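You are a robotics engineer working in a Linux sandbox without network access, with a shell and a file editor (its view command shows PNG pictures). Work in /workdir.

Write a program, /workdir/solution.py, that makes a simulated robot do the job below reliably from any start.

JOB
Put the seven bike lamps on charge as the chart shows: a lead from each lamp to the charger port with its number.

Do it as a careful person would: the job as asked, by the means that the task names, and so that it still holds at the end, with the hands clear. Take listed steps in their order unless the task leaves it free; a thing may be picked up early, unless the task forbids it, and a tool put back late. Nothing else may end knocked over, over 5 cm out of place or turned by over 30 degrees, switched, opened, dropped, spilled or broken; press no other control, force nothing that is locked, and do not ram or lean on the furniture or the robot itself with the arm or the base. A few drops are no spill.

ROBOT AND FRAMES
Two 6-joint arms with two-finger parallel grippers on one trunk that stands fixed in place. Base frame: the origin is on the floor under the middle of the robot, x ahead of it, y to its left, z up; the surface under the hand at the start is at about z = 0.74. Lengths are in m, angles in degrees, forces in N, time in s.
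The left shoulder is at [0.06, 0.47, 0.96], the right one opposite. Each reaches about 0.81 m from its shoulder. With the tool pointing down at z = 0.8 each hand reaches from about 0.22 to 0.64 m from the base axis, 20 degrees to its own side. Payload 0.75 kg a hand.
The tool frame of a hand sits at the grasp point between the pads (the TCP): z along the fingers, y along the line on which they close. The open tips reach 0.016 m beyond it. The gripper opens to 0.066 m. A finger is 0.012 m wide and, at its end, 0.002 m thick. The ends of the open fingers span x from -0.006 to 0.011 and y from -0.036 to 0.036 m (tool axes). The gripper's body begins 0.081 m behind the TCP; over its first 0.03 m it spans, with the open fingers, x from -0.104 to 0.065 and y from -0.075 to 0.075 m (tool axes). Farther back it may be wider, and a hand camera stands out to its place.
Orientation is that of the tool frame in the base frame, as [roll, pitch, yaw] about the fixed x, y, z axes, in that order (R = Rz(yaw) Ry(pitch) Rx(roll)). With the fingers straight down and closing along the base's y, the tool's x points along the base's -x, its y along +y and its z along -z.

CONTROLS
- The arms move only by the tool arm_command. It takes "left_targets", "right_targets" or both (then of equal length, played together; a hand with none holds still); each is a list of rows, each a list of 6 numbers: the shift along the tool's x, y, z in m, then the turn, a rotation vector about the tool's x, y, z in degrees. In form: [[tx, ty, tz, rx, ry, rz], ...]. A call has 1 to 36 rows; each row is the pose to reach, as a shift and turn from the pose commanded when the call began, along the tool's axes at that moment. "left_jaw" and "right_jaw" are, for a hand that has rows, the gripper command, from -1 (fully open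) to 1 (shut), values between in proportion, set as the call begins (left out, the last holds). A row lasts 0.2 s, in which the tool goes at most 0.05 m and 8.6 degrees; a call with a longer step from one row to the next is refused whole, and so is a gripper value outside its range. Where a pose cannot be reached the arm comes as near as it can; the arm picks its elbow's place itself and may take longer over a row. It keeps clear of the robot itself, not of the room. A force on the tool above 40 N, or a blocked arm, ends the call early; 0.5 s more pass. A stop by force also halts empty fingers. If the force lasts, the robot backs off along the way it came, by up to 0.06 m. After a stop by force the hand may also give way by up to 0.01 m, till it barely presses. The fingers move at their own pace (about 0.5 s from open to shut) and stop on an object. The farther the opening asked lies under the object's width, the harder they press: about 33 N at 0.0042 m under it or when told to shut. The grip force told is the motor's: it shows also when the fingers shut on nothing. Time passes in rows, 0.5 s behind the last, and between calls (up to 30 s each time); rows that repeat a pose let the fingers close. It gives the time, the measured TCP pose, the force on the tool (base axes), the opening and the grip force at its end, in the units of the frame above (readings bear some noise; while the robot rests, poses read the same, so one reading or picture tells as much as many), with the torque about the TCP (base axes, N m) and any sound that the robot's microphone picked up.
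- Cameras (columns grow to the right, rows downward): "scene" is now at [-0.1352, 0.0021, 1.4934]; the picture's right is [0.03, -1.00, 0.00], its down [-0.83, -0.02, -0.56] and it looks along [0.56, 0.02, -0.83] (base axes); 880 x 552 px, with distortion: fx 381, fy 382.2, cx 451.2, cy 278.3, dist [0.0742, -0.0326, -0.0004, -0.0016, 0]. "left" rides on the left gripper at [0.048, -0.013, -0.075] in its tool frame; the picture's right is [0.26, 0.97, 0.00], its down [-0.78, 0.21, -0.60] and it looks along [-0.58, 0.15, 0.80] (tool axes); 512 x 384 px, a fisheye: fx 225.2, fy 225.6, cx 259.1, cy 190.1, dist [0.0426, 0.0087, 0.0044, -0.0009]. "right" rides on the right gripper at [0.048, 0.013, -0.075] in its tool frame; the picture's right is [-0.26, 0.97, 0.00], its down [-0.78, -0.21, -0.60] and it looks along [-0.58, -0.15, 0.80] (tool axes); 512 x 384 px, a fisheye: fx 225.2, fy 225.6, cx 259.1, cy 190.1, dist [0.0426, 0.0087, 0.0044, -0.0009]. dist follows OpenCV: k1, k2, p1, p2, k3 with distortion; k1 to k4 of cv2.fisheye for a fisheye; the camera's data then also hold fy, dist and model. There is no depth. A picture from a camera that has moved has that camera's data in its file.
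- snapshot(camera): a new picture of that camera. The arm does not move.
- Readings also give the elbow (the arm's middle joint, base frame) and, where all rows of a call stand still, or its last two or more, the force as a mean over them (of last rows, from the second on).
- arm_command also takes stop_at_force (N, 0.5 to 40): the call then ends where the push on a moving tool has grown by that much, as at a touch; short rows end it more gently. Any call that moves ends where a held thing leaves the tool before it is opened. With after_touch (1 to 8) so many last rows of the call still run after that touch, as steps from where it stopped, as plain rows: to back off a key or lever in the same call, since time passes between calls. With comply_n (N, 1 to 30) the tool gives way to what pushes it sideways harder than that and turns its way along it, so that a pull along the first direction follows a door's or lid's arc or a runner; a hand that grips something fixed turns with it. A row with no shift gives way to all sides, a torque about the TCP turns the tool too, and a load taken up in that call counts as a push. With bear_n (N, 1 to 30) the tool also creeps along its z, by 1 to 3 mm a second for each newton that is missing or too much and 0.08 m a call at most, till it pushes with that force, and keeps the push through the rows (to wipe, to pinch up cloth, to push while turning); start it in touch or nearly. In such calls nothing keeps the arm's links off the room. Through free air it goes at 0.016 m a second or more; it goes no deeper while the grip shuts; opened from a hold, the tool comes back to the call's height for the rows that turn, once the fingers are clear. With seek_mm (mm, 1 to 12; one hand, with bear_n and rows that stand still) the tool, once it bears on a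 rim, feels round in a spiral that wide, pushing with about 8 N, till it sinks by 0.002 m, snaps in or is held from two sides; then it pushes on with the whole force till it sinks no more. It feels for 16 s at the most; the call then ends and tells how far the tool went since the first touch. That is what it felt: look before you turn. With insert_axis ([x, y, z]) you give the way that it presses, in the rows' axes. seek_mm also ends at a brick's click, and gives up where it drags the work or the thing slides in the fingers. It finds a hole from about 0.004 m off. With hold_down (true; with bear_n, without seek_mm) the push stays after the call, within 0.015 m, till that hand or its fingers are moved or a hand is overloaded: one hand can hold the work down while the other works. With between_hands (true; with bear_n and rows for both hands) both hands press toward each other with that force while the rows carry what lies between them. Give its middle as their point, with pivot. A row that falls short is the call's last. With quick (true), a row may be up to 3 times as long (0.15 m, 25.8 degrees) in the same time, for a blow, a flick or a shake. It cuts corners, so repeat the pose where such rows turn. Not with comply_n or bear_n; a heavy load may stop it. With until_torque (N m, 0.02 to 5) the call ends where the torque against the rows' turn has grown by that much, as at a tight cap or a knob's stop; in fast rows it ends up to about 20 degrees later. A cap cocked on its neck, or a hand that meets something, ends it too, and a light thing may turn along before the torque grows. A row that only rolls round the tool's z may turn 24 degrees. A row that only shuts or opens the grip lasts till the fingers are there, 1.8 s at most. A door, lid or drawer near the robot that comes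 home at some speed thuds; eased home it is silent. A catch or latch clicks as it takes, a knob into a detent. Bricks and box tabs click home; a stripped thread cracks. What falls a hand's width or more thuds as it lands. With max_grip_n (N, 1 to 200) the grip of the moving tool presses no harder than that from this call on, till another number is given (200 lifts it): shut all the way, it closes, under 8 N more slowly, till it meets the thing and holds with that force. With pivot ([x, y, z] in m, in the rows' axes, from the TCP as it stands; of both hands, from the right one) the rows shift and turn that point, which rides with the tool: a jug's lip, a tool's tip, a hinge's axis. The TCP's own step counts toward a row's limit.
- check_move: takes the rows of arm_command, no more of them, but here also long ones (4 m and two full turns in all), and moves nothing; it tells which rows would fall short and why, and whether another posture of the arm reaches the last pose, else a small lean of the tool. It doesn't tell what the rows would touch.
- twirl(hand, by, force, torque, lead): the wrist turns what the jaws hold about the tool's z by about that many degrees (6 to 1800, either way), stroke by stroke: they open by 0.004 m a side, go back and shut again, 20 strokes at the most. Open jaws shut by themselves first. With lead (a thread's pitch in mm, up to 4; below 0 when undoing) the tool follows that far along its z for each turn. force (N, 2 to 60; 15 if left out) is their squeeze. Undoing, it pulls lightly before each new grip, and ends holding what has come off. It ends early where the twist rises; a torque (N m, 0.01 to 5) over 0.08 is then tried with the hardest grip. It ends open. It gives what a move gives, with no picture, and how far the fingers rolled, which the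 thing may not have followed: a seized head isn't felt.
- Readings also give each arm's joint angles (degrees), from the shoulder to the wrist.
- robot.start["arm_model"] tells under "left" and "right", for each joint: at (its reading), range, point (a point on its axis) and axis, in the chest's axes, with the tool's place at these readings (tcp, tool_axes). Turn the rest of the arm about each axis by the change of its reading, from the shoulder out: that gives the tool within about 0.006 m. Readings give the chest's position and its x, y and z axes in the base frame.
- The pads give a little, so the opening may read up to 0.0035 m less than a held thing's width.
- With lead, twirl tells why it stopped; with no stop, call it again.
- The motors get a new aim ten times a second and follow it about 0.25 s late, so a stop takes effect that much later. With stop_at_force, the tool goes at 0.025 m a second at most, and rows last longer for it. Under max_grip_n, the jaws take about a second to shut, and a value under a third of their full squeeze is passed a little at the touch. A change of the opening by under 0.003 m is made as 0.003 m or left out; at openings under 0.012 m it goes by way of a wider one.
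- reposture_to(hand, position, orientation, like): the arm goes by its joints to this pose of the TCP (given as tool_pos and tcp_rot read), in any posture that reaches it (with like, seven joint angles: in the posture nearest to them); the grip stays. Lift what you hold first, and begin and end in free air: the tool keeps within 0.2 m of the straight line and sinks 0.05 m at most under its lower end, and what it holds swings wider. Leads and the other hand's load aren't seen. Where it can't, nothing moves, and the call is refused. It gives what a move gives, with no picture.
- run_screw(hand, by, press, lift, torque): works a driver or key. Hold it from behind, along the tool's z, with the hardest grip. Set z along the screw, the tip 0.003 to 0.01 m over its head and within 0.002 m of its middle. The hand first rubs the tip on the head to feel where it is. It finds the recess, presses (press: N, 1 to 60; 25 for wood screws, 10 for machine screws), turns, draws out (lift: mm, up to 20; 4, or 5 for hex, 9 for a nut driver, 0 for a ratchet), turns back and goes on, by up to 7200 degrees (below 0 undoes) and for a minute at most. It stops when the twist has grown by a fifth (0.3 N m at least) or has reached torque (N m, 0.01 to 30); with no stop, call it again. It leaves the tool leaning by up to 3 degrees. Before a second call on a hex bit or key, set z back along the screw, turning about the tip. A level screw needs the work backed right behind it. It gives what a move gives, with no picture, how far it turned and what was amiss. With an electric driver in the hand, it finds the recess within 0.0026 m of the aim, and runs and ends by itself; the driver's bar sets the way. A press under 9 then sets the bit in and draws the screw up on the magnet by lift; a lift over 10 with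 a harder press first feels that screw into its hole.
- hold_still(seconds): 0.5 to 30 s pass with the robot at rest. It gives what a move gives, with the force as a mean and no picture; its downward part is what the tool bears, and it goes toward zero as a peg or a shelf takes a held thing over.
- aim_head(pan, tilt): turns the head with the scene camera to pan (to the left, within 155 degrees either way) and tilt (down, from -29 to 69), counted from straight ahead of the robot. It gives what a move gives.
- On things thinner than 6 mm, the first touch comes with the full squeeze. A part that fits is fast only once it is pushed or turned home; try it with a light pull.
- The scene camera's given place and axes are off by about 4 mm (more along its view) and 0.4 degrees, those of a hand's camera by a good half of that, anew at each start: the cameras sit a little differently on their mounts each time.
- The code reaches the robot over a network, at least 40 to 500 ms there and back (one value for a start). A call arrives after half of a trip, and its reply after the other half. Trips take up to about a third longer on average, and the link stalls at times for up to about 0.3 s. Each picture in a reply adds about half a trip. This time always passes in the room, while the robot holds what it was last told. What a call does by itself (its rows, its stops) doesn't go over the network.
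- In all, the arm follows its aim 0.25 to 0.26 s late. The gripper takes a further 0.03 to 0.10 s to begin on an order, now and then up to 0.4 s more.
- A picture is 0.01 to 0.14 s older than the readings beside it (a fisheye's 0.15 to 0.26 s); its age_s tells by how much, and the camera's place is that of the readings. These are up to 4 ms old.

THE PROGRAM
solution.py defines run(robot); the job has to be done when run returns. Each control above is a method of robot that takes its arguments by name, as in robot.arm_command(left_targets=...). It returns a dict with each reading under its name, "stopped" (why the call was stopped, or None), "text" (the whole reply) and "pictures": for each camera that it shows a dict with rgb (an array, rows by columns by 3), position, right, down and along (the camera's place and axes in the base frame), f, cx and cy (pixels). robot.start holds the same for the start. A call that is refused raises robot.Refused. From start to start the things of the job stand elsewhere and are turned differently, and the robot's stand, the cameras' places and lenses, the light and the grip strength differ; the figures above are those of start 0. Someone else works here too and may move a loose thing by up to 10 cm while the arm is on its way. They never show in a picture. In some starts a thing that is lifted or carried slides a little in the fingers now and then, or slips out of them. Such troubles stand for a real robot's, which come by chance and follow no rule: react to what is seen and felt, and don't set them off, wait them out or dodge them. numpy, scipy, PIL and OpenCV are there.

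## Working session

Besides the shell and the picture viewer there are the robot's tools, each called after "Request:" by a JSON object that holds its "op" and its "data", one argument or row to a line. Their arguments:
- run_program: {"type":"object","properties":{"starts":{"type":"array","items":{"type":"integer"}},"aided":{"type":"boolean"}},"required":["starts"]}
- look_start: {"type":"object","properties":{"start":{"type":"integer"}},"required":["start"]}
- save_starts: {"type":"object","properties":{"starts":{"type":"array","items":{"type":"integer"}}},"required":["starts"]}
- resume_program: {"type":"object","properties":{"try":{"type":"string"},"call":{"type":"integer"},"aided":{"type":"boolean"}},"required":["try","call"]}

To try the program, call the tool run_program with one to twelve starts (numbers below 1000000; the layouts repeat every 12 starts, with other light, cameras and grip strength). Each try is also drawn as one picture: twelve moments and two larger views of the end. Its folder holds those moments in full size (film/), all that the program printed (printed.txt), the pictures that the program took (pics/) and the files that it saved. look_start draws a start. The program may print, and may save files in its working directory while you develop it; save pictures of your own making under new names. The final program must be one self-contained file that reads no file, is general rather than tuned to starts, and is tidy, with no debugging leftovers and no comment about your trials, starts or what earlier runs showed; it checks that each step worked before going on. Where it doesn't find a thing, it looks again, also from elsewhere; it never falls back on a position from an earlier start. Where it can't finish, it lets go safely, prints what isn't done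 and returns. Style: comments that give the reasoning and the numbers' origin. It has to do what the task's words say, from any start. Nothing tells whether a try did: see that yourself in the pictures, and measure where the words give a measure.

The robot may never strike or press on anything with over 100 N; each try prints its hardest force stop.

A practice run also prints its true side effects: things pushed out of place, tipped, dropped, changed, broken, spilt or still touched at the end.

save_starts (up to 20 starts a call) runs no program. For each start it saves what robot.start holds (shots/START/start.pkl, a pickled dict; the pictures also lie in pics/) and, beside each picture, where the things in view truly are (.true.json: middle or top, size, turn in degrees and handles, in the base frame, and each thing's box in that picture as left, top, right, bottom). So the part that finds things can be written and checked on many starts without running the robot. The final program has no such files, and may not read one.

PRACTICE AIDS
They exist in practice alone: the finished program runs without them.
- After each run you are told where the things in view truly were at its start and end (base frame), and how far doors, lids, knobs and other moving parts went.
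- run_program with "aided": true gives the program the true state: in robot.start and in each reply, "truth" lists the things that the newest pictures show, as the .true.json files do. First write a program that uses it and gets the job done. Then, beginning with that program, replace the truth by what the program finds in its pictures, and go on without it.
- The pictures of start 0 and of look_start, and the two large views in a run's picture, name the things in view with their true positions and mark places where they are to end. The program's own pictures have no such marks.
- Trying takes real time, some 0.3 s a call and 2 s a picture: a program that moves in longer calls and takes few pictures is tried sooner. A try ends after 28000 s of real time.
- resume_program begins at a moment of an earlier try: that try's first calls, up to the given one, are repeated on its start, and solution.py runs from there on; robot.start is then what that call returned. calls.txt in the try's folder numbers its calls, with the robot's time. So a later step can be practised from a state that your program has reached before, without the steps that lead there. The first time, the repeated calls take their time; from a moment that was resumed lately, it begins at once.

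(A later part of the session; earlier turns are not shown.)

```bash
cd /workdir && sed -n 268,512p src/8_job.py
```

```text
        lean = np.degrees(np.arctan2(axes[2, 0], axes[2, 2])) % 360 - 180
        plug.partner.adrift = plug.adrift = 0.1
        plug.refuted = []
        return held, attitude(0, lean).T @ turn('z', 180 * grip.backward) @ turn('y', plug.pitch)

    def route(self, hand, plug, goal):
        """The way for a plug just gripped: back from under any cable on its nose, up, and across to behind the pose `goal`."""
        (p, R), (to, R_to) = hand.pose(), goal
        back, high = -heading_vector(plug.place[2]), TABLE + np.clip(0.06 + 0.4 * distance(to, p), 0.09, 0.15)
        return [(p + 0.012 * UP + 0.02 * back, R), (np.r_[(p + 0.025 * back)[:2], high], R), (np.array([to[0] - 0.025, to[1], high]), R_to)]

    def hoist(self, hand, plug, place, goal):
        """The way for a plug whose lead is loose: up till all of it hangs free, across, and down so that the bend falls backward."""
        (p, R), (to, R_to) = hand.pose(), goal
        clear, over = p + 0.012 * UP - 0.02 * heading_vector(plug.place[2]), landing(plug, place)[1]
        top = np.array([np.clip(p[0] - 0.02, 0.33, self.station.origin[0] - 0.09), hand.sign * max(hand.sign * p[1], -0.02), over[2]])
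        halfway = np.array([over[0] - 0.12, (over[1] + to[1]) / 2, TABLE + 0.2])
        for less in (0, 0.06, 0.12, 0.2):
            way = hand.easy_way([clear, top - less * UP, over - less * UP, over - (less + 0.07) * UP, halfway, to + [-0.03, 0, 0.07]], R, R_to)
            log('HOIST', plug.kind.name, less, bool(way))  #DEV
            if way:
                return [(clear, R)] + way
        return self.route(hand, plug, goal)

    def carry(self, hand, plug, poses):
        """Gives whether the plug came along all the way."""
        arrived = hand.move(*poses, step=0.03)
        plug.place = np.r_[hand.pose()[0][:2], plug.place[2]]
        return arrived and hand.gap() > 1.5 * MM

    def rise(self, hand):
        p, R = hand.pose()
        hand.move((np.r_[p[:2], max(p[2], TABLE + 0.10)], R))

    def let_go(self, hand, opening):
        hand.grip(opening)
        p, R = hand.pose()
        hand.move((p - 0.03 * R[:, 2], R), (np.r_[(p - 0.03 * R[:, 2])[:2], max(p[2] + 0.03, TABLE + 0.10)], R))

    def crowding(self, moving):
        """Gives the cost of a place for one of the `moving` plugs: for what lies in the fingers' way there, and for its twins near by."""
        busy, others = self.busy.copy(), [plug for plug in self.plugs() if not plug.seated and plug not in moving]
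        for plug in moving + others:
            near = np.linalg.norm(self.floor[..., :2] - plug.place[:2], axis=-1) < 0.022
            busy[near] = 0.4 * busy[near] if plug in moving else 1
        crowd = cv2.blur(busy, (17, 23)) + cv2.blur(busy, (31, 41))
        def cost(plug, place):
            i, j = np.round((place[:2] - self.floor[0, 0, :2]) / (2 * MM)).astype(int)
            return 25 * crowd[i, j] + sum(60 * max(0.07 - distance(place, other.place), 0) for other in others if other.kind is plug.kind)
        return cost

    def awkwardness(self, plug, place):
        """How hard it would be to take a plug for its socket from `place`, where it may well settle a little turned."""
        taker = self.hand_for(plug.socket)
        return sum(0.9 * min(self.lean_for(taker, plug.kind, place + [0.01, 0, swing], plug.socket)[0], 25) for swing in (25, -25))

    def spot_for_plug(self, hand, plug, grip, stretch):
        """A clear place for a plug whose other end is plugged in; `stretch` asks for a far one, which draws a twist out of the cable."""
        crowding, anchor, spots = self.crowding([plug]), plug.partner.place, []
        for x, y in itertools.product(self.station.origin[0] - np.arange(0.08, 0.23, 0.012), np.arange(-0.40, 0.545, 0.012)):
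            step, length = distance((x, y), plug.place), distance((x, y), anchor)
            cost = crowding(plug, np.array([x, y])) + 8 * step + 100 * max(0.03 - step, 0) + 60 * max(length - 0.28, 0) + 40 * stretch * max(0.26 - length, 0)
            taut, away = np.clip((length - 0.24) / 0.1, 0, 1), np.degrees(np.arctan2(y - anchor[1], x - anchor[0]))
            spots += [(cost + abs(swing) / 12 + taut * max(abs(wrap(away - swing)) - 55, 0) / 7, np.array([x, y, swing])) for swing in SWINGS]
        return cheapest(spots, plug.place, lambda place: 0.5 * hand.strain(*grip_pose(on_table(place), place[2], grip)), lambda place: self.awkwardness(plug, place))

    def spot_for_lead(self, hand, plug, grip, wish):
        """A clear place for the held plug of a loose lead: its middle at the y `wish`, or without one where it can best be plugged in from."""
        partner = plug.partner
        crowding, spots = self.crowding([plug, partner]), []
        others = [lead for lead in self.loose_leads() if plug not in lead]
        for x, y in itertools.product(self.station.origin[0] - np.array([0.08, 0.10, 0.12]), np.arange(-0.36, 0.53, 0.012)):
            place = np.array([x, y, 0])
            other = landing(plug, place)[0]
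            cost = crowding(plug, place) + crowding(partner, other) + 2 * sum(overlap([place, other], lead) for lead in others)
            if wish is None:
                cost += 4 * distance(place, plug.place) + 30 * sum(max(abs(seat - there) - 0.3, 0) for seat, there in zip(self.span((plug, partner)), (other[1], y)))
            else:
                beyond = ((y + other[1]) / 2 - wish) * np.sign(wish - (plug.place[1] + partner.place[1]) / 2)
                cost += max(30 * beyond, -150 * beyond)
            spots += [(cost + abs(swing) / 8, place + [0, 0, swing]) for swing in SWINGS]
        def laying(place):
            return 0.5 * hand.strain(*grip_pose(on_table(place), place[2], grip))
        def reaching(place):
            return min(10, *(0.5 * hand.strain(*pose) for pose in slanted(landing(plug, place)[1], grip_pose(place, place[2], grip)[1])))
        def taking(place):
            return 0 if wish is not None else self.awkwardness(plug, place) + self.awkwardness(partner, landing(plug, place)[0])
        return cheapest(spots, plug.place, laying, reaching, taking)

    def topple(self, hand, plug):
        """Tip over a flat plug that stands on its edge between the fingers. The finger rises as it pushes, as the plug's side has to."""
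        kind, (p, R) = plug.kind, hand.pose()
        plug.topples += 1
        aside, start = R[:, 1] * (-1) ** plug.topples, np.r_[p[:2], TABLE - (R @ HEEL)[2] + kind.width / 2]
        hand.grip(kind.height + 10 * MM)
        hand.move((start, R), step=0.004)
        hand.move(*((start + (across * aside + up * UP) * MM, R) for across, up in ((4, 0), (11, 5.5), (25, 5.5))), step=0.003, free=False)
        log('   tip', plug.topples, (hand.pose()[0] - start) * 1000)  #DEV
        self.rise(hand)

    def lay_down(self, hand, plug, grip, wish=None):
        """Set the held plug down at a free spot, or, if it snags on the way there, under the hand."""
        kind, partner = plug.kind, plug.partner
        on_edge = kind.on_edge and grip.toe > -BODY / 2 and kind.on_edge.fits(hand.gap())
        if hand.gap() > 1.5 * MM:
            place = self.spot_for_plug(hand, plug, grip, bool(on_edge)) if partner.seated else self.spot_for_lead(hand, plug, grip, wish)
            p, R = grip_pose(on_table(place), place[2], grip)
            way = self.route(hand, plug, (p, R)) if partner.seated else self.hoist(hand, plug, place, (p, R))
            plug.layer = partner.layer = 1 + max(other.layer for other in self.plugs())
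            if self.carry(hand, plug, way + [(p + 0.02 * UP, R)]):
                plug.place, plug.adrift = place, 0.04
                if not partner.seated:
                    partner.place, partner.adrift = landing(plug, place)[0], 0.05
            else:
                at, R = hand.pose()
                p = np.array([min(at[0], self.station.origin[0] - 0.07), at[1], p[2]])
                if not partner.seated and at[2] > TABLE + HOIST - 0.1:
                    partner.place = plug.place
            if hand.gap() > 1.5 * MM:
                hand.move((p + MM * UP, R), step=0.006, free=False)
        if on_edge and hand.gap() > 1.5 * MM:
            self.topple(hand, plug)
        else:
            self.let_go(hand, min(max(hand.gap(), kind.height) + 8 * MM, OPEN))
        self.robot.snapshot(camera='scene')  #DEV

    def shift(self, ends, wish=None):
        """Move a plug that is out of its hand's reach, hemmed in or under a cable, by whichever of `ends` is the easier to take.
        Gives whether it was gripped."""
        log('-- shift', [plug.kind.name for plug in ends], wish, 't', max(h.reply['time'] for h in self.hands))  #DEV
        options = []
        for plug, hand, lean, backward in itertools.product(ends, self.hands, (10, 18, 26, 34), (False, True)):
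            for toe in (5 * MM, -14 * MM, -35 * MM):
                grip = Grip(toe - 10 * MM * backward, plug.kind.width + 9 * MM, lean, backward)
                p, R = grip_pose(on_table(plug.place), plug.place[2], grip)
                if not self.blocked(p, R, grip.opening):
                    there = 0 if wish is None else min(hand.strain(*grip_pose(on_table((p[0], wish)), self.station.heading, grip)), 10)
                    unsure = 2 * plug.misses + 100 * plug.adrift
                    options.append((hand.strain(p, R) + there + ((lean - 22) / 12) ** 2 + 6 * backward + (5 * MM - toe) / (8 * MM) + unsure, plug, hand, grip))
        cost, plug, hand, grip = min(options, key=lambda option: option[0], default=(np.inf, ends[0], None, None))
        if np.isinf(cost):
            raise GiveUp(f'a {plug.kind.name} plug lies out of reach')
        crossed = [] if plug.partner.seated else [other for lead in self.crossing((plug, plug.partner)) for other in lead]
        goal = np.clip(self.station.origin[1], *sorted(self.span((plug, plug.partner)))) if wish is None else wish
        if not plug.partner.seated and abs(goal - plug.place[1]) > 0.15:
            self.look_down(self.station.origin[0] - 0.13, goal)
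        camera = self.hover(hand, plug, grip)
        if camera is None:
            return False
        toes = [5, 11, -1, 16, -14, -24, -35]
        toes = toes[plug.misses % 7:] + toes[:plug.misses % 7]
        grips = [grip._replace(toe=(toe - 10 * grip.backward) * MM, opening=plug.kind.width + more * MM) for toe in toes for more in (14, 9, 5)]
        grip = self.clearest(camera, plug, grips)[0]
        if self.take(hand, plug, grip) is None:
            plug.misses += 1
            return False
        self.lay_down(hand, plug, grip, wish)
        for other in crossed:
            other.adrift = 0.08
        for other in crossed:
            if other.adrift > 0.04:
                self.locate(other)
        return True

    # ---- plugging in
    def sight(self, hand, plug, held):
        """Where the plug sits in the fingers now, or None if it has left them. Black on black shows nothing new."""
        if hand.gap() < plug.kind.width - 4 * MM:
            return None
        camera = self.look(hand, skip=[plug.socket] if self.miss(hand.pose(), plug, held)[0] < 0.016 else []).placed(*hand.model.mount())
        fit = fit_held(camera, plug.kind, held, [1.2, 0.3, 0.5, 2.5, 0.7])
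        for spread, least in (([3, 0.3, 1.5, 7, 1], 0.6), ([6, 0.3, 3, 15, 1], 0.69)):
            if fit[1] < 0.68:
                wider = fit_held(camera, plug.kind, held, spread)
                fit = wider if wider[1] > (0.5 if fit[1] < 0.35 else max(fit[1] + 0.06, least)) else fit
        held = fit[0] if fit[1] > 0.5 else held
        log('  see', self.miss(hand.pose(), plug, held) * 1000, hand.marks, 't', hand.reply['time'])  #DEV
        return held

    def miss(self, pose, plug, held):
        """From the plug's tip to the socket's mouth, in the station's axes, with the tool at `pose`."""
        return MARKS[plug.socket] - self.station.local(pose[0] + pose[1] @ tip_of(plug, held))

    def facing(self, plug, held, offset, pitch=0, yaw=0):
        """The tool's pose with the plug square to the station, its tip at `offset` (station's axes) from the socket."""
        R = self.station.R @ turn('y', pitch) @ turn('z', yaw) @ held[1].T
        return self.station.world(MARKS[plug.socket] + offset) - R @ tip_of(plug, held), R

    def offer(self, hand, plug, held, aim):
        """Bring the tip from the standoff to `aim`. Gives the plug's pose in the fingers, or None if it has left them."""
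        def creep(back, gain):
            miss = self.miss(hand.pose(), plug, held) + aim
            hand.creep(self.station.R @ np.r_[miss[0] - back, gain * miss[1:]])
        hand.move(self.facing(plug, held, aim + [-0.034, 0, 0.004]), self.facing(plug, held, aim + [-0.022, 0, 0]), step=0.01)
        held = self.sight(hand, plug, held)
        if held is None or np.isinf(hand.strain(*self.facing(plug, held, aim))):
            return None
        hand.move(self.facing(plug, held, aim + [-0.011, 0, 0]), step=0.003)
        creep(4 * MM, 0.8)
        creep(0, 0.6)
        held = self.sight(hand, plug, held)
        if held is not None and np.abs(self.miss(hand.pose(), plug, held) + aim).max() > 1.5 * MM:
            creep(0, 0.8)
            log('   again', self.miss(hand.pose(), plug, held) * 1000)  #DEV
        return held

    def push_home(self, hand, plug, held):
        """Drive the plug in along the socket's axis, wobbling it about its tip so that it cannot jam, harder while it goes on in line."""
        miss = self.miss(hand.pose(), plug, held)
        aside, level = np.clip(-miss[1:], -0.7 * MM, 0.7 * MM)
        up = level
        for force, wobble in ((11, 2), (14, 2), (17, 3), (20, 3), (23, 4), (26, 3)):
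            depth = min(-miss[0], plug.kind.tongue + 2 * MM)
            steps = [(self.facing(plug, held, [depth, aside, up]), force * share) for share in (0.4, 0.7)]
            for share in np.arange(1, 8) / 7:
                pitch, yaw = wobble * np.sin(2 * np.pi * share), 0.75 * wobble * np.cos(2 * np.pi * share)
                steps.append((self.facing(plug, held, [depth + 2.5 * MM * share, aside, up], pitch, yaw), force))
            hand.press(tip_of(plug, held), self.station.inward, steps + [(self.facing(plug, held, [depth + 2.5 * MM, aside, up]), force)])
            miss = self.miss(hand.pose(), plug, held)
            log('  DRIVE', force, 'snap' if hand.snapped else 'no', miss * 1000, hand.reply[hand.side + '_wrist_force'], 'up %.1f' % (up * 1000))  #DEV
            if hand.snapped or (force > 11 and miss[0] > -3 * MM) or np.abs(miss[1:]).max() > 4 * MM:
                break
            up = np.clip(up + 0.8 * (miss[2] + level), -3 * MM, 4 * MM)
        if not hand.reply['stopped']:
            hand.press(tip_of(plug, held), self.station.inward, [(hand.pose(), 0)] * 3)

    def sticks(self, hand, plug, held):
        """Whether a plug that has not snapped home is in far enough to stay when let go."""
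        depth, aside, up = -self.miss(hand.pose(), plug, held)
        return depth > (4 if plug.socket < 7 else 5.5) * MM and abs(aside) < 1.5 * MM and abs(up) < 6 * MM

    def withdraw(self, hand, plug, held):
        """Draw the tip clear of the socket, pulling harder only while it sticks."""
        for force in (1, 6, 12, 18, 24, 32):
            if self.miss(hand.pose(), plug, held)[0] > 3 * MM:
                break
            p, R = hand.pose()
            hand.press(tip_of(plug, held), -self.station.inward, [((p - k * 8 * MM * self.station.inward, R), k * force) for k in (0.25, 0.5, 0.75, 1, 1)])
            log('  pull', force, self.miss(hand.pose(), plug, held) * 1000)  #DEV

    def insert(self, hand, plug, held):
        """Carry the held plug to its socket and put it in. Gives whether it sits deep enough to be let go."""
        inward, standoff = self.station.inward, self.facing(plug, held, [-0.045, 0, 0.014])
        if not self.carry(hand, plug, self.route(hand, plug, standoff) + [standoff]):
            return False
```

```bash
cd /workdir && cat src/7_track.py src/6_hand.py
```

```text
# ---------------------------------------------------------------- which plug is which
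class Plug:
    def __init__(self, kind, place):
        self.kind, self.place, self.pitch = kind, place, 0
        self.partner = self.socket = None
        self.snapped = self.seated = False
        self.adrift = 0
        self.refuted = []
        self.misses = self.topples = self.layer = 0

def distance(a, b):
    return np.hypot(a[0] - b[0], a[1] - b[1])

def apart(a, b):
    """How far a plug has moved between two places; a turn counts by what it moves its ends."""
    return distance(a, b) + 0.02 * np.radians(abs(wrap(a[2] - b[2])))

def doubt(credit):
    return 25 * max(0.78 - credit, 0)

def pair_up(found):
    """The leads as they were laid out, each with its two plugs side by side: [(wide, lamp end)], and whether all are sure."""
    leads, sure = [], True
    for wide, end, count in ((BLACK_WIDE, ROUND, 4), (WHITE_WIDE, SMALL, 3)):
        wides, ends = (sorted((one for one in found if one[0] is kind), key=lambda one: -one[2])[:count + 2] for kind in (wide, end))
        cost = np.array([[apart(a[1], b[1]) / 0.015 + doubt(a[2]) + doubt(b[2]) for b in ends] for a in wides]).reshape(len(wides), len(ends))
        pairs = sorted(zip(*linear_sum_assignment(cost.clip(max=25))), key=lambda pair: cost[pair])[:count]
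        sure &= len(pairs) == count and all(cost[pair] < 7 for pair in pairs)
        for i, j in pairs:
            a, b = Plug(*wides[i][:2]), Plug(*ends[j][:2])
            a.partner, b.partner = b, a
            leads.append((a, b))
    return leads, sure

def in_view(cameras, plug):
    p, R = lying(plug.kind, plug.place)
    ends = p + np.outer([-0.03, 0, 0.025], R[:, 0])
    return any(np.linalg.norm((p - camera.p)[:2]) < 0.8 * (camera.p[2] - TABLE) and camera.sample(ends[None], camera.clear).min() > 0.5 for camera in cameras)

def identify(plugs, found, cameras):
    """The likeliest match of the plugs on the table to the things seen: {plug: sighting}."""
    things, readings = gather(found), {}
    cost = np.full((len(plugs), len(things) + len(plugs)), 1e3)
    for i, plug in enumerate(plugs):
        for j, thing in enumerate(things):
            one = next((one for one in thing if one.kind is plug.kind), None)
            if one:
                credit = one.credit - 0.5 * max(thing[0].credit - one.credit, 0) - 0.08 * sum(apart(one.place, place) < 0.012 for place in plug.refuted)
                d = apart(plug.place, one.place)
                moved = 1 + 1.2 * np.log1p(d / 0.01) + d / plug.adrift if plug.adrift else 2 * np.log1p(d / 0.004) + d / 0.05
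                cost[i, j] = moved - 5 * np.exp(-(d / 0.006) ** 2) + doubt(credit) - np.clip(50 * (credit - 0.62), 0, 10)
                readings[i, j] = one._replace(credit=credit)
        cost[i, len(things) + i] = 9 if in_view(cameras, plug) else 5
    return {plugs[i]: readings[i, j] for i, j in zip(*linear_sum_assignment(cost)) if j < len(things)}

def strands(places, length=0.21):
    """Points along the cable of a loose lead, which runs about straight back from both plugs to its bend."""
    return np.array([place[:2] - back * heading_vector(place[2])[:2] for place in places for back in np.arange(0, length + 0.01, 0.015)])

def overlap(places, lead):
    """Whether a lead with its plugs at `places` would lie across this loose one."""
    return np.linalg.norm(strands(places)[:, None] - strands([plug.place for plug in lead]), axis=-1).min() < 0.02

def covered(place, span, face):
    """How far (above 0) a loose plug lies within the loop of a lead that is plugged in at the two y of `span`."""
    inside = min(place[1] - min(span), max(span) - place[1])
    return inside + 0.025 - 0.4 * max(face - 0.06 - place[0], 0)

def plan(leads, spans, face):
    """Leads of one colour in the order to take them, each with its lamp; `spans` holds each lamp's (y of port, y of lamp)."""
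    def cost(lead, lamp, others, later):
        span, places = spans[lamp], [plug.place for other in others for plug in other]
        depths = np.array([covered(place, span, face) for place in places])
        cramped = np.array([1 + (abs(place[1]) < abs(np.mean(span))) for place in places])
        barred = sum(min(span) < y < max(span) for other in later for y in spans[other])
        ways = np.abs([plug.place[1] - y for plug, y in zip(lead, span)]).clip(max=0.3)
        return (cramped * np.clip(depths / 0.02, 0, 1)) @ (1 + depths / 0.1) + 0.2 * barred + 10 * ways @ ways + 1.5 * len(others) * (ways.max() == 0.3)

    @functools.cache
    def best(leads, lamps):
        ways = [(cost(lead, lamp, leads - {lead}, lamps - {lamp}), (lead, lamp), best(leads - {lead}, lamps - {lamp})) for lead in leads for lamp in lamps]
        return min(((now + later, [step] + steps) for now, step, (later, steps) in ways), key=lambda way: way[0], default=(0, []))
    return best(frozenset(leads), frozenset(spans))[1]
# ---------------------------------------------------------------- one arm
HEEL, TOE = np.array([8.1, 0, 16.3]) * MM, np.array([-1.8, 0, 16.0]) * MM
OPEN = 0.066
CASING = np.array(list(itertools.product((-0.104, 0, 0.065), (-0.075, 0, 0.075), [-0.078])))

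SLANTS = np.array(list(itertools.product(range(-45, 46, 15), range(0, 61, 12))))

def slanted(p, R):
    return [(p, turn('z', yaw) @ R @ turn('y', -lean)) for yaw, lean in SLANTS]

class Hand:
    GIVE = np.array([0.75, 0.19, 0.11, 0.9, 0.5, 4.0])

    def __init__(self, robot, side):
        self.robot, self.side, self.sign = robot, side, 1 if side == 'left' else -1
        self.model = ArmModel(side, robot.start)
        self.reply = robot.start
        self.aim = read_pose(robot.start, side)
        self.sag = np.array([0, -0.3, 0, 0, 0, 0.0])
        self.drag = np.array([0.13, 0.7, 0.4, 0.25, 0.3, 0.25])
        self.parked = self.shut = self.snapped = self.popped = self.fell_short = False

    def joints(self):
        return inverse(self.side, *read_pose(self.reply, self.side))

    def pose(self):
        return self.model.tool(self.joints())

    def gap(self):
        return self.reply[self.side + '_finger_gap']

    def strain(self, p, R):
        """0 for an easy pose, growing toward a stretched arm or a straight wrist; infinite out of reach."""
        q, wrist = self.model.joints_for(p, R), p - WRIST * R[:, 2]
        elbow, heading = q[2] - CRANK, np.degrees(np.arctan2(-R[0, 1], R[1, 1]))
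        if not (20 < elbow < 150 and q[1] < 68 and 14 < q[4] < 100 and abs(q[3]) < 100 and abs(q[5]) < 168 and abs(q[0] - heading - q[5]) < 120):
            return np.inf
        if np.hypot(wrist[0], max(abs(wrist[1]) - 0.15, 0)) < 0.18:
            return np.inf
        casing = p + CASING @ R.T
        near = np.max((0.175 - casing[:, 0]) * (casing[:, 2] < 0.88), initial=0)
        return (max(50 - elbow, 0) / 14) ** 2 + (max(30 - q[4], 0) / 8) ** 2 + (max(q[1] - 62, 0) / 4) ** 2 + (near / 0.005) ** 2

    def easy_way(self, points, R_from, R_to):
        """Poses through `points`, the tool leaning and turning on the way as the arm's reach asks; None if there are none."""
        points = [p for p, _ in between([(p, R_from) for p in points], 0.06, 360)]
        swing = to_rotvec(R_from.T @ R_to)
        jumps = 0.3 * (((SLANTS[:, None] - SLANTS[None]) / [15, 12]) ** 2).sum(2)
        plain = np.abs(SLANTS).sum(1).argmin()
        cost, ways = np.where(np.arange(len(SLANTS)) == plain, 0, np.inf), [[] for _ in SLANTS]
        for k, p in enumerate(points):
            poses = slanted(p, R_from @ from_rotvec(swing * (k + 1) / len(points)))
            before = (cost + jumps).argmin(1)
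            cost = (cost + jumps).min(1) + [self.strain(*pose) for pose in poses] + np.abs(SLANTS).sum(1) / 200
            ways = [ways[i] + [pose] for i, pose in zip(before, poses)]
        return ways[plain] if np.isfinite(cost[plain]) else None

    def command(self, aims, **options):
        """One call through poses as the motors read them. Gives whether it ran to its end."""
        p0, R0 = self.aim
        rows = [np.r_[R0.T @ (p - p0), to_rotvec(R0.T @ R)].tolist() for p, R in aims]
        self.reply = self.robot.arm_command(**{self.side + '_targets': rows}, **options)
        for sound in re.findall('snap|pop', str(self.reply.get('heard'))):
            self.popped |= sound == 'pop' and not self.snapped
            self.snapped = sound == 'snap'
        if 'heard' in self.reply: log('   HEARD', self.reply['heard'])  #DEV
        if self.reply['stopped'] and 'stop_at_force' not in options: log('   STOP', self.side, self.reply['stopped'][:110])  #DEV
        if 'out of reach' in self.reply['text']: log('   SHORT', re.search('row .*', self.reply['text'])[0][:110])  #DEV
        ended = not self.reply['stopped'] and 'out of reach' not in self.reply['text']
        self.aim = aims[-1] if ended else read_pose(self.reply, self.side)
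        return ended

    def find_aim(self, *directions):
        """Any stop sets the aim to the measured pose, and a small step against a contact or the joints' friction brings one."""
        for direction in directions:
            if not self.reply['stopped']:
                p, R = self.aim
                self.command([(p + k * 3 * MM * direction, R) for k in (1, 2, 3)], stop_at_force=0.5)
        if not self.reply['stopped']:
            log('   NO RESYNC')  #DEV
            self.aim = read_pose(self.reply, self.side)

    def send(self, aims, gap=None, **options):
        """Go through poses as the motors read them; overlong steps and calls are split. Gives whether nothing ended it early."""
        if gap is not None:
            options[self.side + '_jaw'], self.shut = float(1 - 2 * gap / OPEN), gap == 0
        aims, before = list(between([self.aim] + list(aims), 0.048, 8.2)), self.joints()
        ended = all(self.command(aims[first:first + 36], **options) for first in range(0, len(aims), 36))
        self.fell_short = 'out of reach' in self.reply['text']
        if not ended:
            self.find_aim(UP)
        self.parked = False
        self.model.moved(0.98 * np.exp(-np.abs(self.joints() - before).max() / 25))
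        return ended

    def move(self, *poses, step=0.035, free=True, **options):
        """Go through true poses, aiming past each by what the joints' friction and sag will hold back."""
        q = self.joints()
        lag, way, aims = inverse(self.side, *self.aim) - q, np.zeros(6), []
        for p, R in between([self.pose(), *poses], step, 6.5):
            goal = self.model.joints_for(p, R)
            moves = np.abs(goal - q) > 0.03
            way = np.where(moves, np.sign(goal - q), way)
            lag = np.where(moves, self.sag + way * self.drag, lag)
            q = np.where(moves, goal, q)
            aims.append(forward(self.side, q + lag))
        arrived = self.send(aims + aims[-1:], **options)
        if free and arrived:
            miss = np.clip(q - self.joints(), -0.6, 0.6) * (way != 0)
            self.sag += 0.4 * miss
            self.drag = np.maximum(self.drag + 0.15 * miss * way, 0.05)
        return arrived

    def creep(self, shift):
        """A slow, straight step that keeps the joints' lag as it is."""
        p, R = self.aim
        self.send(between([(p, R), (p + shift, R)], 1.2 * MM, 1))

    def grip(self, gap):
        self.send([self.aim] * 3, gap=gap)

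    def bear(self, inward, force, rows=3, **options):
        """Let the robot push along `inward` by itself, then take the load off. Gives the tool's pose under that load."""
        self.send([self.aim] * rows, bear_n=force, insert_axis=(self.pose()[1].T @ inward).tolist(), **options)
        loaded = self.pose()
        self.find_aim(inward, -inward)
        return loaded

    def press(self, point, direction, steps):
        """Go through (true pose, force) steps, pushing `point` (tool axes) along `direction`, by aiming past each by the joints' give."""
        q = self.joints()
        def at(q):
            p, R = self.model.tool(q)
            return p + R @ point
        levers = np.stack([(at(q + d) - at(q)) / np.radians(0.01) for d in np.eye(6) * 0.01])
        p, R = forward(self.side, q)
        go = inverse(self.side, p + 3 * MM * direction, R) - q
        lag = self.sag + self.drag * np.sign(go) * (np.abs(go) > 0.02 * np.abs(go).max())
        self.send([forward(self.side, self.model.joints_for(*pose) + lag + self.GIVE * (levers @ direction) * force) for pose, force in steps])

    def park(self):
        if not self.parked:
            p, R = self.pose()
            self.move((np.r_[p[:2], max(p[2], TABLE + 0.12)], R), (np.array([0.32, self.sign * 0.38, TABLE + 0.19]), attitude(0, 0)), step=0.045)
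            self.parked = True

    def look(self, station, skip=(), least=1):
        """A picture, placed by the arm's model after that has learnt from the station's marks in it."""
        raw = Camera(self.robot.snapshot(camera=self.side)['pictures'][self.side])
        q = self.model.joints_of(raw)
        raw.clear = open_view(raw.placed(*self.model.mount()), self.gap())
        self.marks = self.model.register(raw, q, station, skip, least)
        return self.model.camera(raw, q)
```

```bash
cd /workdir && cat src/1_geometry.py src/4_plugs.py
```

```text
import collections
import copy
import functools
import itertools
import re
import types
import numpy as np
import cv2
from scipy.optimize import least_squares, linear_sum_assignment
from scipy.spatial.transform import Rotation

#DEVLIB
N = dev.start_number(); LIMIT = 7200  #DEV
VAR = {}  #DEV
MM = 1e-3
TABLE = 0.74

# ---------------------------------------------------------------- geometry
def turn(axis, degrees):
    c, s = np.cos(np.radians(degrees)), np.sin(np.radians(degrees))
    return np.array({'x': [[1, 0, 0], [0, c, -s], [0, s, c]],
                     'y': [[c, 0, s], [0, 1, 0], [-s, 0, c]],
                     'z': [[c, -s, 0], [s, c, 0], [0, 0, 1]]}[axis])

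def from_rotvec(degrees):
    return cv2.Rodrigues(np.radians(np.asarray(degrees, float)))[0]

def to_rotvec(R):
    return Rotation.from_matrix(R).as_rotvec(degrees=True)

def attitude(heading, lean):
    return turn('z', heading) @ turn('y', -lean) @ np.diag([-1.0, 1.0, -1.0])

def between(poses, step, degrees):
    """Poses along the straight legs through `poses` (the first left out), no farther apart than given."""
    for (pa, Ra), (pb, Rb) in zip(poses, poses[1:]):
        swing = to_rotvec(Ra.T @ Rb)
        n = int(max(1, np.ceil(np.linalg.norm(pb - pa) / step), np.ceil(np.linalg.norm(swing) / degrees)))
        for i in range(1, n + 1):
            yield pa + (pb - pa) * i / n, Ra @ from_rotvec(swing * i / n)

def heading_vector(heading):
    return turn('z', heading)[:, 0]

def wrap(degrees):
    return (degrees + 180.0) % 360.0 - 180.0

UP = np.array([0.0, 0.0, 1.0])
SHOULDER = {'left': np.array([0.06, 0.47, 0.96]), 'right': np.array([0.06, -0.47, 0.96])}
UPPER_ARM, CRANK, FOREARM, WRIST = 0.306, 11.31, 0.300, 0.200

def forward(side, q):
    base = turn('z', q[0])
    elbow = SHOULDER[side] + base @ turn('y', q[1] + CRANK)[:, 2] * UPPER_ARM
    fore = base @ turn('y', q[1] + q[2])
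    R = fore @ turn('z', q[3]) @ turn('y', q[4]) @ turn('z', q[5])
    return elbow + fore[:, 2] * FOREARM + R[:, 2] * WRIST, R

def inverse(side, p, R):
    w = p - R[:, 2] * WRIST - SHOULDER[side]
    azimuth = np.degrees(np.arctan2(w[1], w[0]))
    e = np.arccos(np.clip((w @ w - UPPER_ARM ** 2 - FOREARM ** 2) / (2 * UPPER_ARM * FOREARM), -1, 1))
    s = np.arctan2(np.hypot(w[0], w[1]), w[2]) - np.arctan2(FOREARM * np.sin(e), UPPER_ARM + FOREARM * np.cos(e))
    e, s = np.degrees(e), np.degrees(s)
    M = (turn('z', azimuth) @ turn('y', s + e)).T @ R
    wrist = np.degrees([np.arctan2(M[1, 2], M[0, 2]), np.arccos(np.clip(M[2, 2], -1, 1)), np.arctan2(M[2, 1], -M[2, 0])])
    return np.r_[azimuth, s - CRANK, e + CRANK, wrist]

class Camera:
    def __init__(self, picture):
        self.rgb = picture['rgb']
        self.grey = self.rgb.astype(np.float32).mean(2)
        self.shade = {False: cv2.GaussianBlur(self.grey, (0, 0), 0.6), True: -cv2.GaussianBlur(self.rgb.min(2).astype(np.float32), (0, 0), 0.6)}
        self.brightest = np.percentile(-self.shade[True], 99.9)
        self.clear = np.ones_like(self.grey)
        self.p = np.array(picture['position'], float)
        u, _, vt = np.linalg.svd(np.array([picture['right'], picture['down'], picture['along']], float).T)
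        self.R = u @ vt
        self.f = np.array([picture['f'], picture['fy']])
        self.c = np.array([picture['cx'], picture['cy']])
        self.k = np.array(picture['dist'], float)
        self.fisheye = picture['model'] == 'fisheye'

    def placed(self, p, R):
        other = copy.copy(self)
        other.p, other.R = p, R
        return other

    def _lens(self, X):
        k = self.k
        if self.fisheye:
            r = np.hypot(X[..., 0], X[..., 1]) + 1e-12
            t = np.arctan2(r, X[..., 2])
            t2 = t * t
            gain = t * (1 + t2 * (k[0] + t2 * (k[1] + t2 * (k[2] + t2 * k[3])))) / r
            return X[..., :2] * gain[..., None] * self.f + self.c
        x, y = X[..., 0] / X[..., 2], X[..., 1] / X[..., 2]
        r2 = np.minimum(x * x + y * y, 2.2)
        gain = 1 + r2 * (k[0] + r2 * (k[1] + r2 * k[4]))
        return np.stack([x * gain + 2 * k[2] * x * y + k[3] * (r2 + 2 * x * x),
                         y * gain + k[2] * (r2 + 2 * y * y) + 2 * k[3] * x * y], -1) * self.f + self.c

    def project(self, P):
        return self._lens((np.asarray(P, float) - self.p) @ self.R)

    def rays(self, uv):
        uv = np.asarray(uv, float)
        m, k = (uv - self.c) / self.f, self.k
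        if self.fisheye:
            d = np.linalg.norm(m, axis=-1) + 1e-12
            t = d
            for _ in range(10):
                t2 = t * t
                t = d / (1 + t2 * (k[0] + t2 * (k[1] + t2 * (k[2] + t2 * k[3]))))
            v = np.concatenate([m * (np.sin(t) / d)[..., None], np.cos(t)[..., None]], -1)
        else:
            v = np.concatenate([m, np.ones_like(m[..., :1])], -1)
            for _ in range(10):
                v[..., :2] += (uv - self._lens(v)) / self.f
        return v @ self.R.T

    def on_plane(self, uv, point, normal):
        v = self.rays(uv)
        return self.p + v * (((point - self.p) @ normal) / (v @ normal))[..., None]

    def sample(self, P, image=None, outside=0):
        uv = self.project(P).astype(np.float32)
        return cv2.remap(self.grey if image is None else image, uv[..., 0], uv[..., 1], cv2.INTER_LINEAR, borderValue=outside)

# ---------------------------------------------------------------- plugs
def block(length, width, height, radius):
    a = np.radians([0, 30, 60, 90])
    octant = np.array([[np.cos(u) * np.cos(v), np.sin(u) * np.cos(v), np.sin(v)] for v in a[:3] for u in a] + [[0, 0, 1]])
    signs = np.array(list(itertools.product((1, -1), repeat=3)))
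    return (signs[:, None] * (np.array([length, width, height]) / 2 - radius + radius * octant)).reshape(-1, 3) * MM

def drum(*rings):
    a = np.radians(np.arange(0, 360, 15))
    return np.vstack([np.c_[np.full(len(a), x), d / 2 * np.cos(a), d / 2 * np.sin(a)] for x, d in rings]) * MM

BODY = 26 * MM

class Kind:
    def __init__(self, name, white, width, height, tongue):
        self.name, self.white = name, white
        self.width, self.height, self.tongue = width * MM, height * MM, tongue * MM
        self.wall = (2 if width == height else height / 2 - 1) * MM
        self.tip = np.array([BODY / 2 + self.tongue, 0, 0])
        body = drum((-13, width - 1), (-12.5, width), (12.5, width), (13, width - 1)) if width == height else block(26.4, width, height, 1.7)
        self.nose = block(2 * tongue, width * 0.67, 4.5, 0.5) + [BODY / 2, 0, 0]
        self.solids = [body, drum((-13, 7.6), (-23, 5.6)), drum((-23, 3.6), (-29, 3.6))]
        self.on_edge = Kind(name, white, height, width, tongue) if width > height else None

    def fits(self, gap):
        """Whether the fingers' opening is that of this plug held by its sides; the pads give by 1.3 mm."""
        return abs(gap + 1.3 * MM - self.width) < 0.9 * MM

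BLACK_WIDE, ROUND = Kind('black wide', False, 18, 10, 9), Kind('round', False, 11.8, 11.8, 9.5)
WHITE_WIDE, SMALL = Kind('white wide', True, 18, 10, 9), Kind('small flat', True, 13, 9, 7)
KINDS = (BLACK_WIDE, ROUND, WHITE_WIDE, SMALL)
MATE = {BLACK_WIDE: ROUND, ROUND: BLACK_WIDE, WHITE_WIDE: SMALL, SMALL: WHITE_WIDE}

def lying(kind, place):
    return np.array([place[0], place[1], TABLE + kind.height / 2]), turn('z', place[2])

def faintness(camera, white, ground):
    """The step in brightness under which an edge counts for little: a shadow's slope, or noise."""
    return np.clip(0.4 * (camera.brightest - ground), 3, 0.09 * ground + 3) if white else 0.18 * ground + 2

def fit_plug(camera, kind, pose, guess, spread, rounds=7):
    """Pose numbers of a plug, and how well the picture bears its outline out (0 to 1)."""
    def outline(p, R):
        points, normals, _ = silhouette(camera, kind.solids, p, R)
        return points, normals, camera.sample((p + points @ R.T)[None], camera.clear)[0] + 1e-4
    return fit_outline(camera, camera.shade[kind.white], outline, pose, guess, spread, rounds, faint=functools.partial(faintness, camera, kind.white))

def fit_lying(camera, kind, place, spread=(3 * MM, 3 * MM, 9), rounds=7):
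    return fit_plug(camera, kind, functools.partial(lying, kind), place, spread, rounds)

def resting(kind, x):
    """The pose of a plug that its cable props up or has rolled over, from [x, y, heading, pitch, roll]."""
    R = turn('z', x[2]) @ turn('y', x[3]) @ turn('x', x[4])
    return np.array([x[0], x[1], TABLE - min((solid @ R[2]).min() for solid in (kind.solids[0], kind.nose))]), R

def fit_resting(camera, kind, place):
    starts = itertools.product((0, 18), (0, 45, 90, -45) if kind.on_edge else (0,))
    return max((fit_plug(camera, kind, functools.partial(resting, kind), [*place, *tilt], (2.5 * MM, 2.5 * MM, 6, 8, 15), 10) for tilt in starts), key=lambda fit: fit[1])

def table_level(camera, image, p, R):
    """The table's brightness round a plug, with the black cables that cross there left out."""
    around = p + np.array([(30 * np.cos(a), 24 * np.sin(a), -5) for a in np.arange(0, 6.2, 0.2)]) * MM @ R.T
    ring = np.r_[camera.sample(around[None], image)[camera.sample(around[None], camera.clear) > 0.5], 1]
    return np.percentile(ring[ring >= 0.7 * np.percentile(ring, 85)], 60)

def surface(camera, kind, place):
    """What a plug's surface adds to the credit of its outline: bare table between two cables has that outline too."""
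    (p, R), level, half = lying(kind, place), np.abs(camera.shade[kind.white]), kind.width / 2 - 2.5 * MM
    table = table_level(camera, level, p, R)
    body = camera.sample(p + np.array([[(x * MM, y, 0) for y in np.linspace(-half, half, 5)] for x in range(-10, 11, 2)]) @ R.T, level)
    tail = np.median(camera.sample(p + np.outer(np.arange(-27, -13, 2) * MM, R[:, 0])[None], level))
    if kind.white:
        body, tail = (np.array([np.percentile(body, 25), tail]) - table) / faintness(camera, True, table)
        return -np.clip(0.35 * (1.6 - body), 0, 0.5) - np.clip(0.2 * (0.8 - tail), 0, 0.15)
    uneven = np.abs(np.diff(body, axis=0)).mean() / table
    return np.clip(0.11 - 6.8 * uneven, -0.2, 0.06) - 0.5 * np.clip(min(np.median(body), tail) / table - 0.6, 0, 1)

def credit(camera, kind, place):
    """How sure it is that such a plug lies there (0 to 1)."""
    p, R = lying(kind, place)
    def look(local, image):
        return camera.sample((p + np.array(local, float) * MM @ R.T)[None], image)[0]
    rgb, table = np.median(look([(x, 0, 3) for x in range(-10, 11, 4)], camera.rgb), axis=0), table_level(camera, camera.grey, p, R)
    hidden = look([(x, y, 0) for x in (-29, 0, 22) for y in (-7, 7)], camera.clear).min() < 0.5
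    if hidden or np.ptp(rgb) > 0.25 * rgb.max() + 12 or (rgb.mean() > table + 2) != kind.white:
        return 0.0
    points, normals, solid = silhouette(camera, kind.solids, p, R)
    uv, shade = camera.project(p + points @ R.T), camera.shade[kind.white]
    def level(at):
        return cv2.remap(shade, at[None].astype(np.float32), None, cv2.INTER_LINEAR)[0]
    nose = np.diff(camera.project(p + np.outer([0, kind.tongue + 2 * MM], R[:, 0])), axis=0)[0]
    facing, body, left = normals @ nose / np.linalg.norm(nose), solid == 0, points[:, 1] > 0
    inner, outer = np.minimum(level(uv - 0.4 * normals), level(uv - 1.2 * normals)), level(uv + 1.2 * normals)
    outer = np.where(facing > 0.7, np.maximum(outer, level(uv + nose)), outer)
    edge = (outer - inner) / np.hypot(outer - inner, faintness(camera, kind.white, table))
    sides = body & (np.abs(facing) < 0.7)
    means = np.array([edge[part].mean() for part in (body & (facing > 0.7), body & (facing < -0.7), sides & left, sides & ~left, ~body) if part.sum() > 1])
    slant = np.linalg.norm((p - camera.p)[:2]) / (camera.p[2] - p[2])
    return 0.65 * means.mean() + 0.35 * means.min() - 0.3 * max(slant - 0.75, 0) + surface(camera, kind, place)

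class TopView:
    """A hand's picture laid flat at the plugs' mid-height, on a grid in the base's x and y."""
    STEP, MARGIN, TILE = 1.4 * MM, 23, 50

    def __init__(self, camera, station):
        self.camera, span = camera, 1.1 * (camera.p[2] - TABLE)
        run = np.arange(-span - 0.11, span + 0.11, self.STEP)
        X, Y = np.meshgrid(camera.p[0] + run, camera.p[1] + run, indexing='ij')
        self.points = np.stack([X, Y, np.full_like(X, TABLE + 5 * MM)], -1)
        self.clear = camera.sample(self.points, camera.clear) > 0.99
        self.seen = (cv2.erode(self.clear.astype(np.uint8), np.ones((15, 15))) > 0) \
            & (np.hypot(X - camera.p[0], Y - camera.p[1]) < span) & (station.local(self.points)[..., 0] < 0) & (X > 0.19)

    def slopes(self, white):
        level = cv2.GaussianBlur(self.camera.sample(self.points, self.camera.shade[white]), (0, 0), 0.6)
        slope = np.stack(np.gradient(level), -1) * 2.2 * self.clear[..., None]
        return slope / np.hypot(np.linalg.norm(slope, axis=2), faintness(self.camera, white, cv2.blur(np.abs(level), (41, 41))))[..., None]

    def search(self, kind):
        """For each cell the best agreement of the slopes with the plug's outline, and the heading that gives it."""
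        best, heading = np.zeros(self.seen.shape, np.float32), np.zeros(self.seen.shape)
        slopes, m, tile = self.slopes(kind.white), self.MARGIN, self.TILE
        from_above = types.SimpleNamespace(project=lambda P: P[:, :2] / MM)
        points, normals, solid = (column[::2] for column in silhouette(from_above, kind.solids, np.zeros(3), np.eye(3)))
        wall = np.where(solid == 0, kind.wall, 0)[:, None]
        compass = np.array([heading_vector(10 * k)[:2] for k in range(36)], np.float32)
        facing = (normals @ compass.T).argmax(1)
        rows, columns = np.nonzero(self.seen)
        for i, j in itertools.product(range(rows.min(), rows.max(), tile), range(columns.min(), columns.max(), tile)):
            box = np.s_[i:i + tile, j:j + tile]
            if not self.seen[box].any():
                continue
            ray = self.points[i + tile // 2, j + tile // 2] - self.camera.p
            slant = -ray[:2] / ray[2]
            along = np.tensordot(compass, slopes[i - m:i + tile + m, j - m:j + tile + m], (1, 2))
            windows = np.lib.stride_tricks.sliding_window_view(along, (tile, tile), (1, 2))
            scores = []
            for k in range(36):
                out = (facing + k) % 36
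                at = points[:, :2] @ turn('z', 10 * k)[:2, :2].T + np.sign(compass[out] @ slant)[:, None] * wall * slant
                scores.append(windows[(out, *np.round(at / self.STEP + m).astype(int).T)].mean(0))
            best[box], heading[box] = np.max(scores, 0), 10 * np.argmax(scores, 0)
        return best * self.seen, heading

Sighting = collections.namedtuple('Sighting', 'kind place credit')

def sighting(camera, kind, place, on_edge=False):
    """A plug fitted near `place`. One on its edge is rare and gets less credit."""
    shape = kind.on_edge if on_edge else kind
    place, _ = fit_lying(camera, shape, place, (1.3 * MM, 1.3 * MM, 4), 4)
    return Sighting(kind, np.r_[place[:2], wrap(place[2])], credit(camera, shape, place) - 0.08 * on_edge)

def find_plugs(camera, station):
    """The plugs that lie on the table in a hand's picture, each read as both kinds of its colour."""
    top, found = TopView(camera, station), []
    for kind in KINDS if top.seen.any() else ():
        best, heading = top.search(kind)
        for i, j in np.argwhere((best > 0.4) & (best == cv2.dilate(best, np.ones((11, 11))))):
            place = [*top.points[i, j, :2], heading[i, j]]
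            if credit(camera, kind, place) > 0.15:
                found.append(sighting(camera, kind, place))
    found += [sighting(camera, MATE[one.kind], one.place) for one in distinct(found) if one.credit > 0.5]
    return [one for one in found if one.credit > 0.5]

def gather(found):
    """Sightings grouped by the thing that they are of, the best first. Half a wide plug passes for a narrow one, so width counts."""
    things = []
    for one in sorted(found, key=lambda one: -one.credit - 8 * one.kind.width):
        thing = next((thing for thing in things if np.linalg.norm(one.place[:2] - thing[0].place[:2]) < 11 * MM), None)
        if thing:
            thing.append(one)
        else:
            things.append([one])
    return things

def distinct(found):
    return [thing[0] for thing in gather(found)]

def fit_held(camera, kind, held, spread):
    """`camera` and the plug's pose `held` are in tool axes. Spread: along, across, up (mm), pitch, yaw."""
    def pose(x):
        return held[0] + held[1] @ x[:3] * MM, held[1] @ turn('y', x[3]) @ turn('z', x[4])
    x, match = fit_plug(camera, kind, pose, np.zeros(5), spread, 10)
    log('   held', kind.name, 'match %.2f' % match, x)  #DEV
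    return pose(x), match

def clutter(camera):
    """1 on the pixels that are blacker or whiter than the table round them: cables and plugs."""
    level, weight = -camera.shade[True], camera.clear + 1e-6
    filled = np.where(camera.clear > 0.5, level, cv2.blur(level * weight, (61, 61)) / cv2.blur(weight, (61, 61)))
    ground = cv2.medianBlur(filled.clip(0, 255).astype(np.uint8), 61).astype(np.float32)
    ridge = cv2.morphologyEx(filled, cv2.MORPH_TOPHAT, np.ones((15, 15)))
    white = np.minimum(ridge, level - ground) > 1.2 * faintness(camera, True, ground) + 2
    return ((level < 0.55 * ground) | white).astype(np.float32) * camera.clear
```

```bash
cd /workdir && cat summ.py && python summ.py 022 105 106 | cut -c1-1500
```

```text
import sys,glob,re
K={'black wide':'Bw','white wide':'Ww','round':'R','small flat':'S'}
for d in sorted(glob.glob('runs/%s_*'%sys.argv[1])):
    if len(sys.argv)>2 and d.split('start')[-1] not in sys.argv[2:]: continue
    out=[]
    for l in open(d+'/log.txt'):
        m=re.search(r'== connect (.*) socket (\d+) attempt (\d+) t ([\d.]+)',l)
        if m: out.append('\n  %s %s%s:'%(m[4].split('.')[0],K[m[1]],m[2]) if m[3]=='0' else '|'); continue
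        if '-- shift' in l: out.append('sh'+[v for k,v in K.items() if k in l][0])
        elif ' take ' in l: out.append('g'+l.split()[-1])
        elif 'PROBE' in l: out.append('SNAP' if 'PROBE snap' in l else 'o')
        elif 'BEAR' in l: out.append('b')
        elif 'DRIVE' in l: out.append('d')
        elif 'SHORT' in l: out.append('SHORT')
        elif 'NO RESYNC' in l: out.append('NORESYNC')
        elif l[5:].startswith('END') or 'Traceback' in l: out.append(l[5:].strip())
        elif 'ROOM' in l: out.append('\n  room')
        elif ' tip ' in l: out.append('TIP')
        elif l[5:].startswith('CHECK'): out.append('CHECK')
        elif 'SEEK' in l: out.append('SNAP' if 'SEEK snap' in l else 'k')
        elif ' press ' in l: out.append('p')
        elif 'HEARD' in l and 'snap' in l: out.append('!')
        elif 'HEARD' in l: out.append(l.split()[-1])
        elif 'regrip' in l: out.append('rg')
        elif 'spot' in l: out.append('lay')
        elif 'PUT OFF' in l or 'DOUBT' in l: out.append(l[5:].strip())
        elif 'hover' in l and float(re.search(r'match (-?[\d.]+)',l)[1])<0.5: out.append('nohover')
        elif ' view ' in l: out.append('v')
    s=' '.join(out).replace('! SNAP','K!').replace('v v','vv').replace('v v','vv').replace('p p','pp').replace('p p','pp').replace('p !','p!').replace('! p','p!').replace('! d','d!').replace('d d','dd').replace('d d','dd').replace('o d','od')
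    print(d.split('_')[-1],s.replace('\n ',' ;'))
start105 vvvvvv  ; room v shWw v g11.7 lay vv  ; 78 R8: vvvv g10.5 K!  ; 128 Bw0: v g16.8 odd! v  ; 168 R10: v g10.5 k dddd!  ; 225 Bw2: v g16.8 odd! v shBw v g16.8 lay vv shBw g17.7 lay vv  ; 334 R9: v g10.5 k dddd!  ; 392 Bw3: vv shBw g9.7 | vvvv g9.2 lay TIP | vv g8.8 lay TIP | vv g16.8 od! vv pop v shBw v g10.5 lay vv  ; 553 R7: v g10.5 K!  ; 586 Bw1: v shBw g2.6 lay | v shBw g17.2 lay | v g16.8 odddd! v  ; 680 S11: v g11.9 od!  ; 718 Ww5: v g16.8 oddd! v  ; 759 Ww6: v g16.8 od!  ; 792 S12: v shS g11.7 lay | v shS g3.7 lay | v g11.7 od! v shWw v g11.9 lay v shWw v g4.1 lay v  ; 937 S13: v shWw g2.0 lay | v g11.7 od!  ; 1000 Ww4: v shWw g3.7 lay | v g16.8 od! CHECK DOUBTFUL white wide 6 pop rg rg lay DOUBTFUL black wide 3 rg rg pop lay DOUBTFUL black wide 2 DOUBTFUL black wide 1 DOUBTFUL black wide 0  ; 1148 Bw2: CHECK vv g16.8 o lay | v g17.0 od!  ; 1247 Bw3: v g17.2 odddddd rg d!  ; 1302 Ww6: v g16.8 od! CHECK DOUBTFUL black wide 1 rg dddddd DOUBTFUL black wide 0 rg pop rg END 14 sim 1419 real 7514
start106 vvvvvvvvvv  ; room v shWw v g16.8 lay v  ; 105 R8: v g10.4 K!  ; 150 Bw0: v g16.8 od! v shBw v g16.8 lay vvvvv  ; 244 R7: v nohover | vvvv nohover | vvv nohover | vvv nohover | vvvv nohover | v g10.4 K!  ; 364 Bw1: vvvv g16.8 od! v shBw g1.0 v shBw g10.4 lay thud vvv  ; 465 R10: v g10.4 K!  ; 503 Bw2: v g8.8 lay TIP | vv g8.8 lay TIP | v g8.8 lay TIP | v g8.8 lay TIP | PUT OFF a black wide plug would not go in v shBw v g16.8 lay vv  ; 654 R9: v g9.0 shBw g16.8 lay v | v g10.4 K!  ; 750 Bw3: vvvv g17.0 o k o K! v  ; 872 S11: v g12.0 od!  ; 916 Ww5: v g16.8 od! v  ; 957 Ww6: v g16.8 od!  ; 996 S12: v g12.0 od! v shWw v g11.8 lay v shWw v g17.0 lay v  ; 1116 S13: v g11.8 od k o k lay | v shWw v g1.2 | v g8.0 shWw PUT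 OFF a white wide plug lies out of reach  ; 1292 Ww4: v shWw v g16.0 lay | vvvvv shWw v g12.0 lay | v g17.0 odd! CHECK DOUBTFUL black wide 0  ; 1441 Bw2: vvvv g8.8 lay TIP | v g8.8 lay TIP | v g8.8 lay TIP | v g8.8 lay TIP | PUT OFF a black wide plug would not go in  ; 1551 S13: v shS g2.0 lay pop | CHECK DOUBTFUL white wide 6 DOUBTFUL black wide 0 v g16.8 shS g16.8 | END 11 sim 1646 real 7426
```

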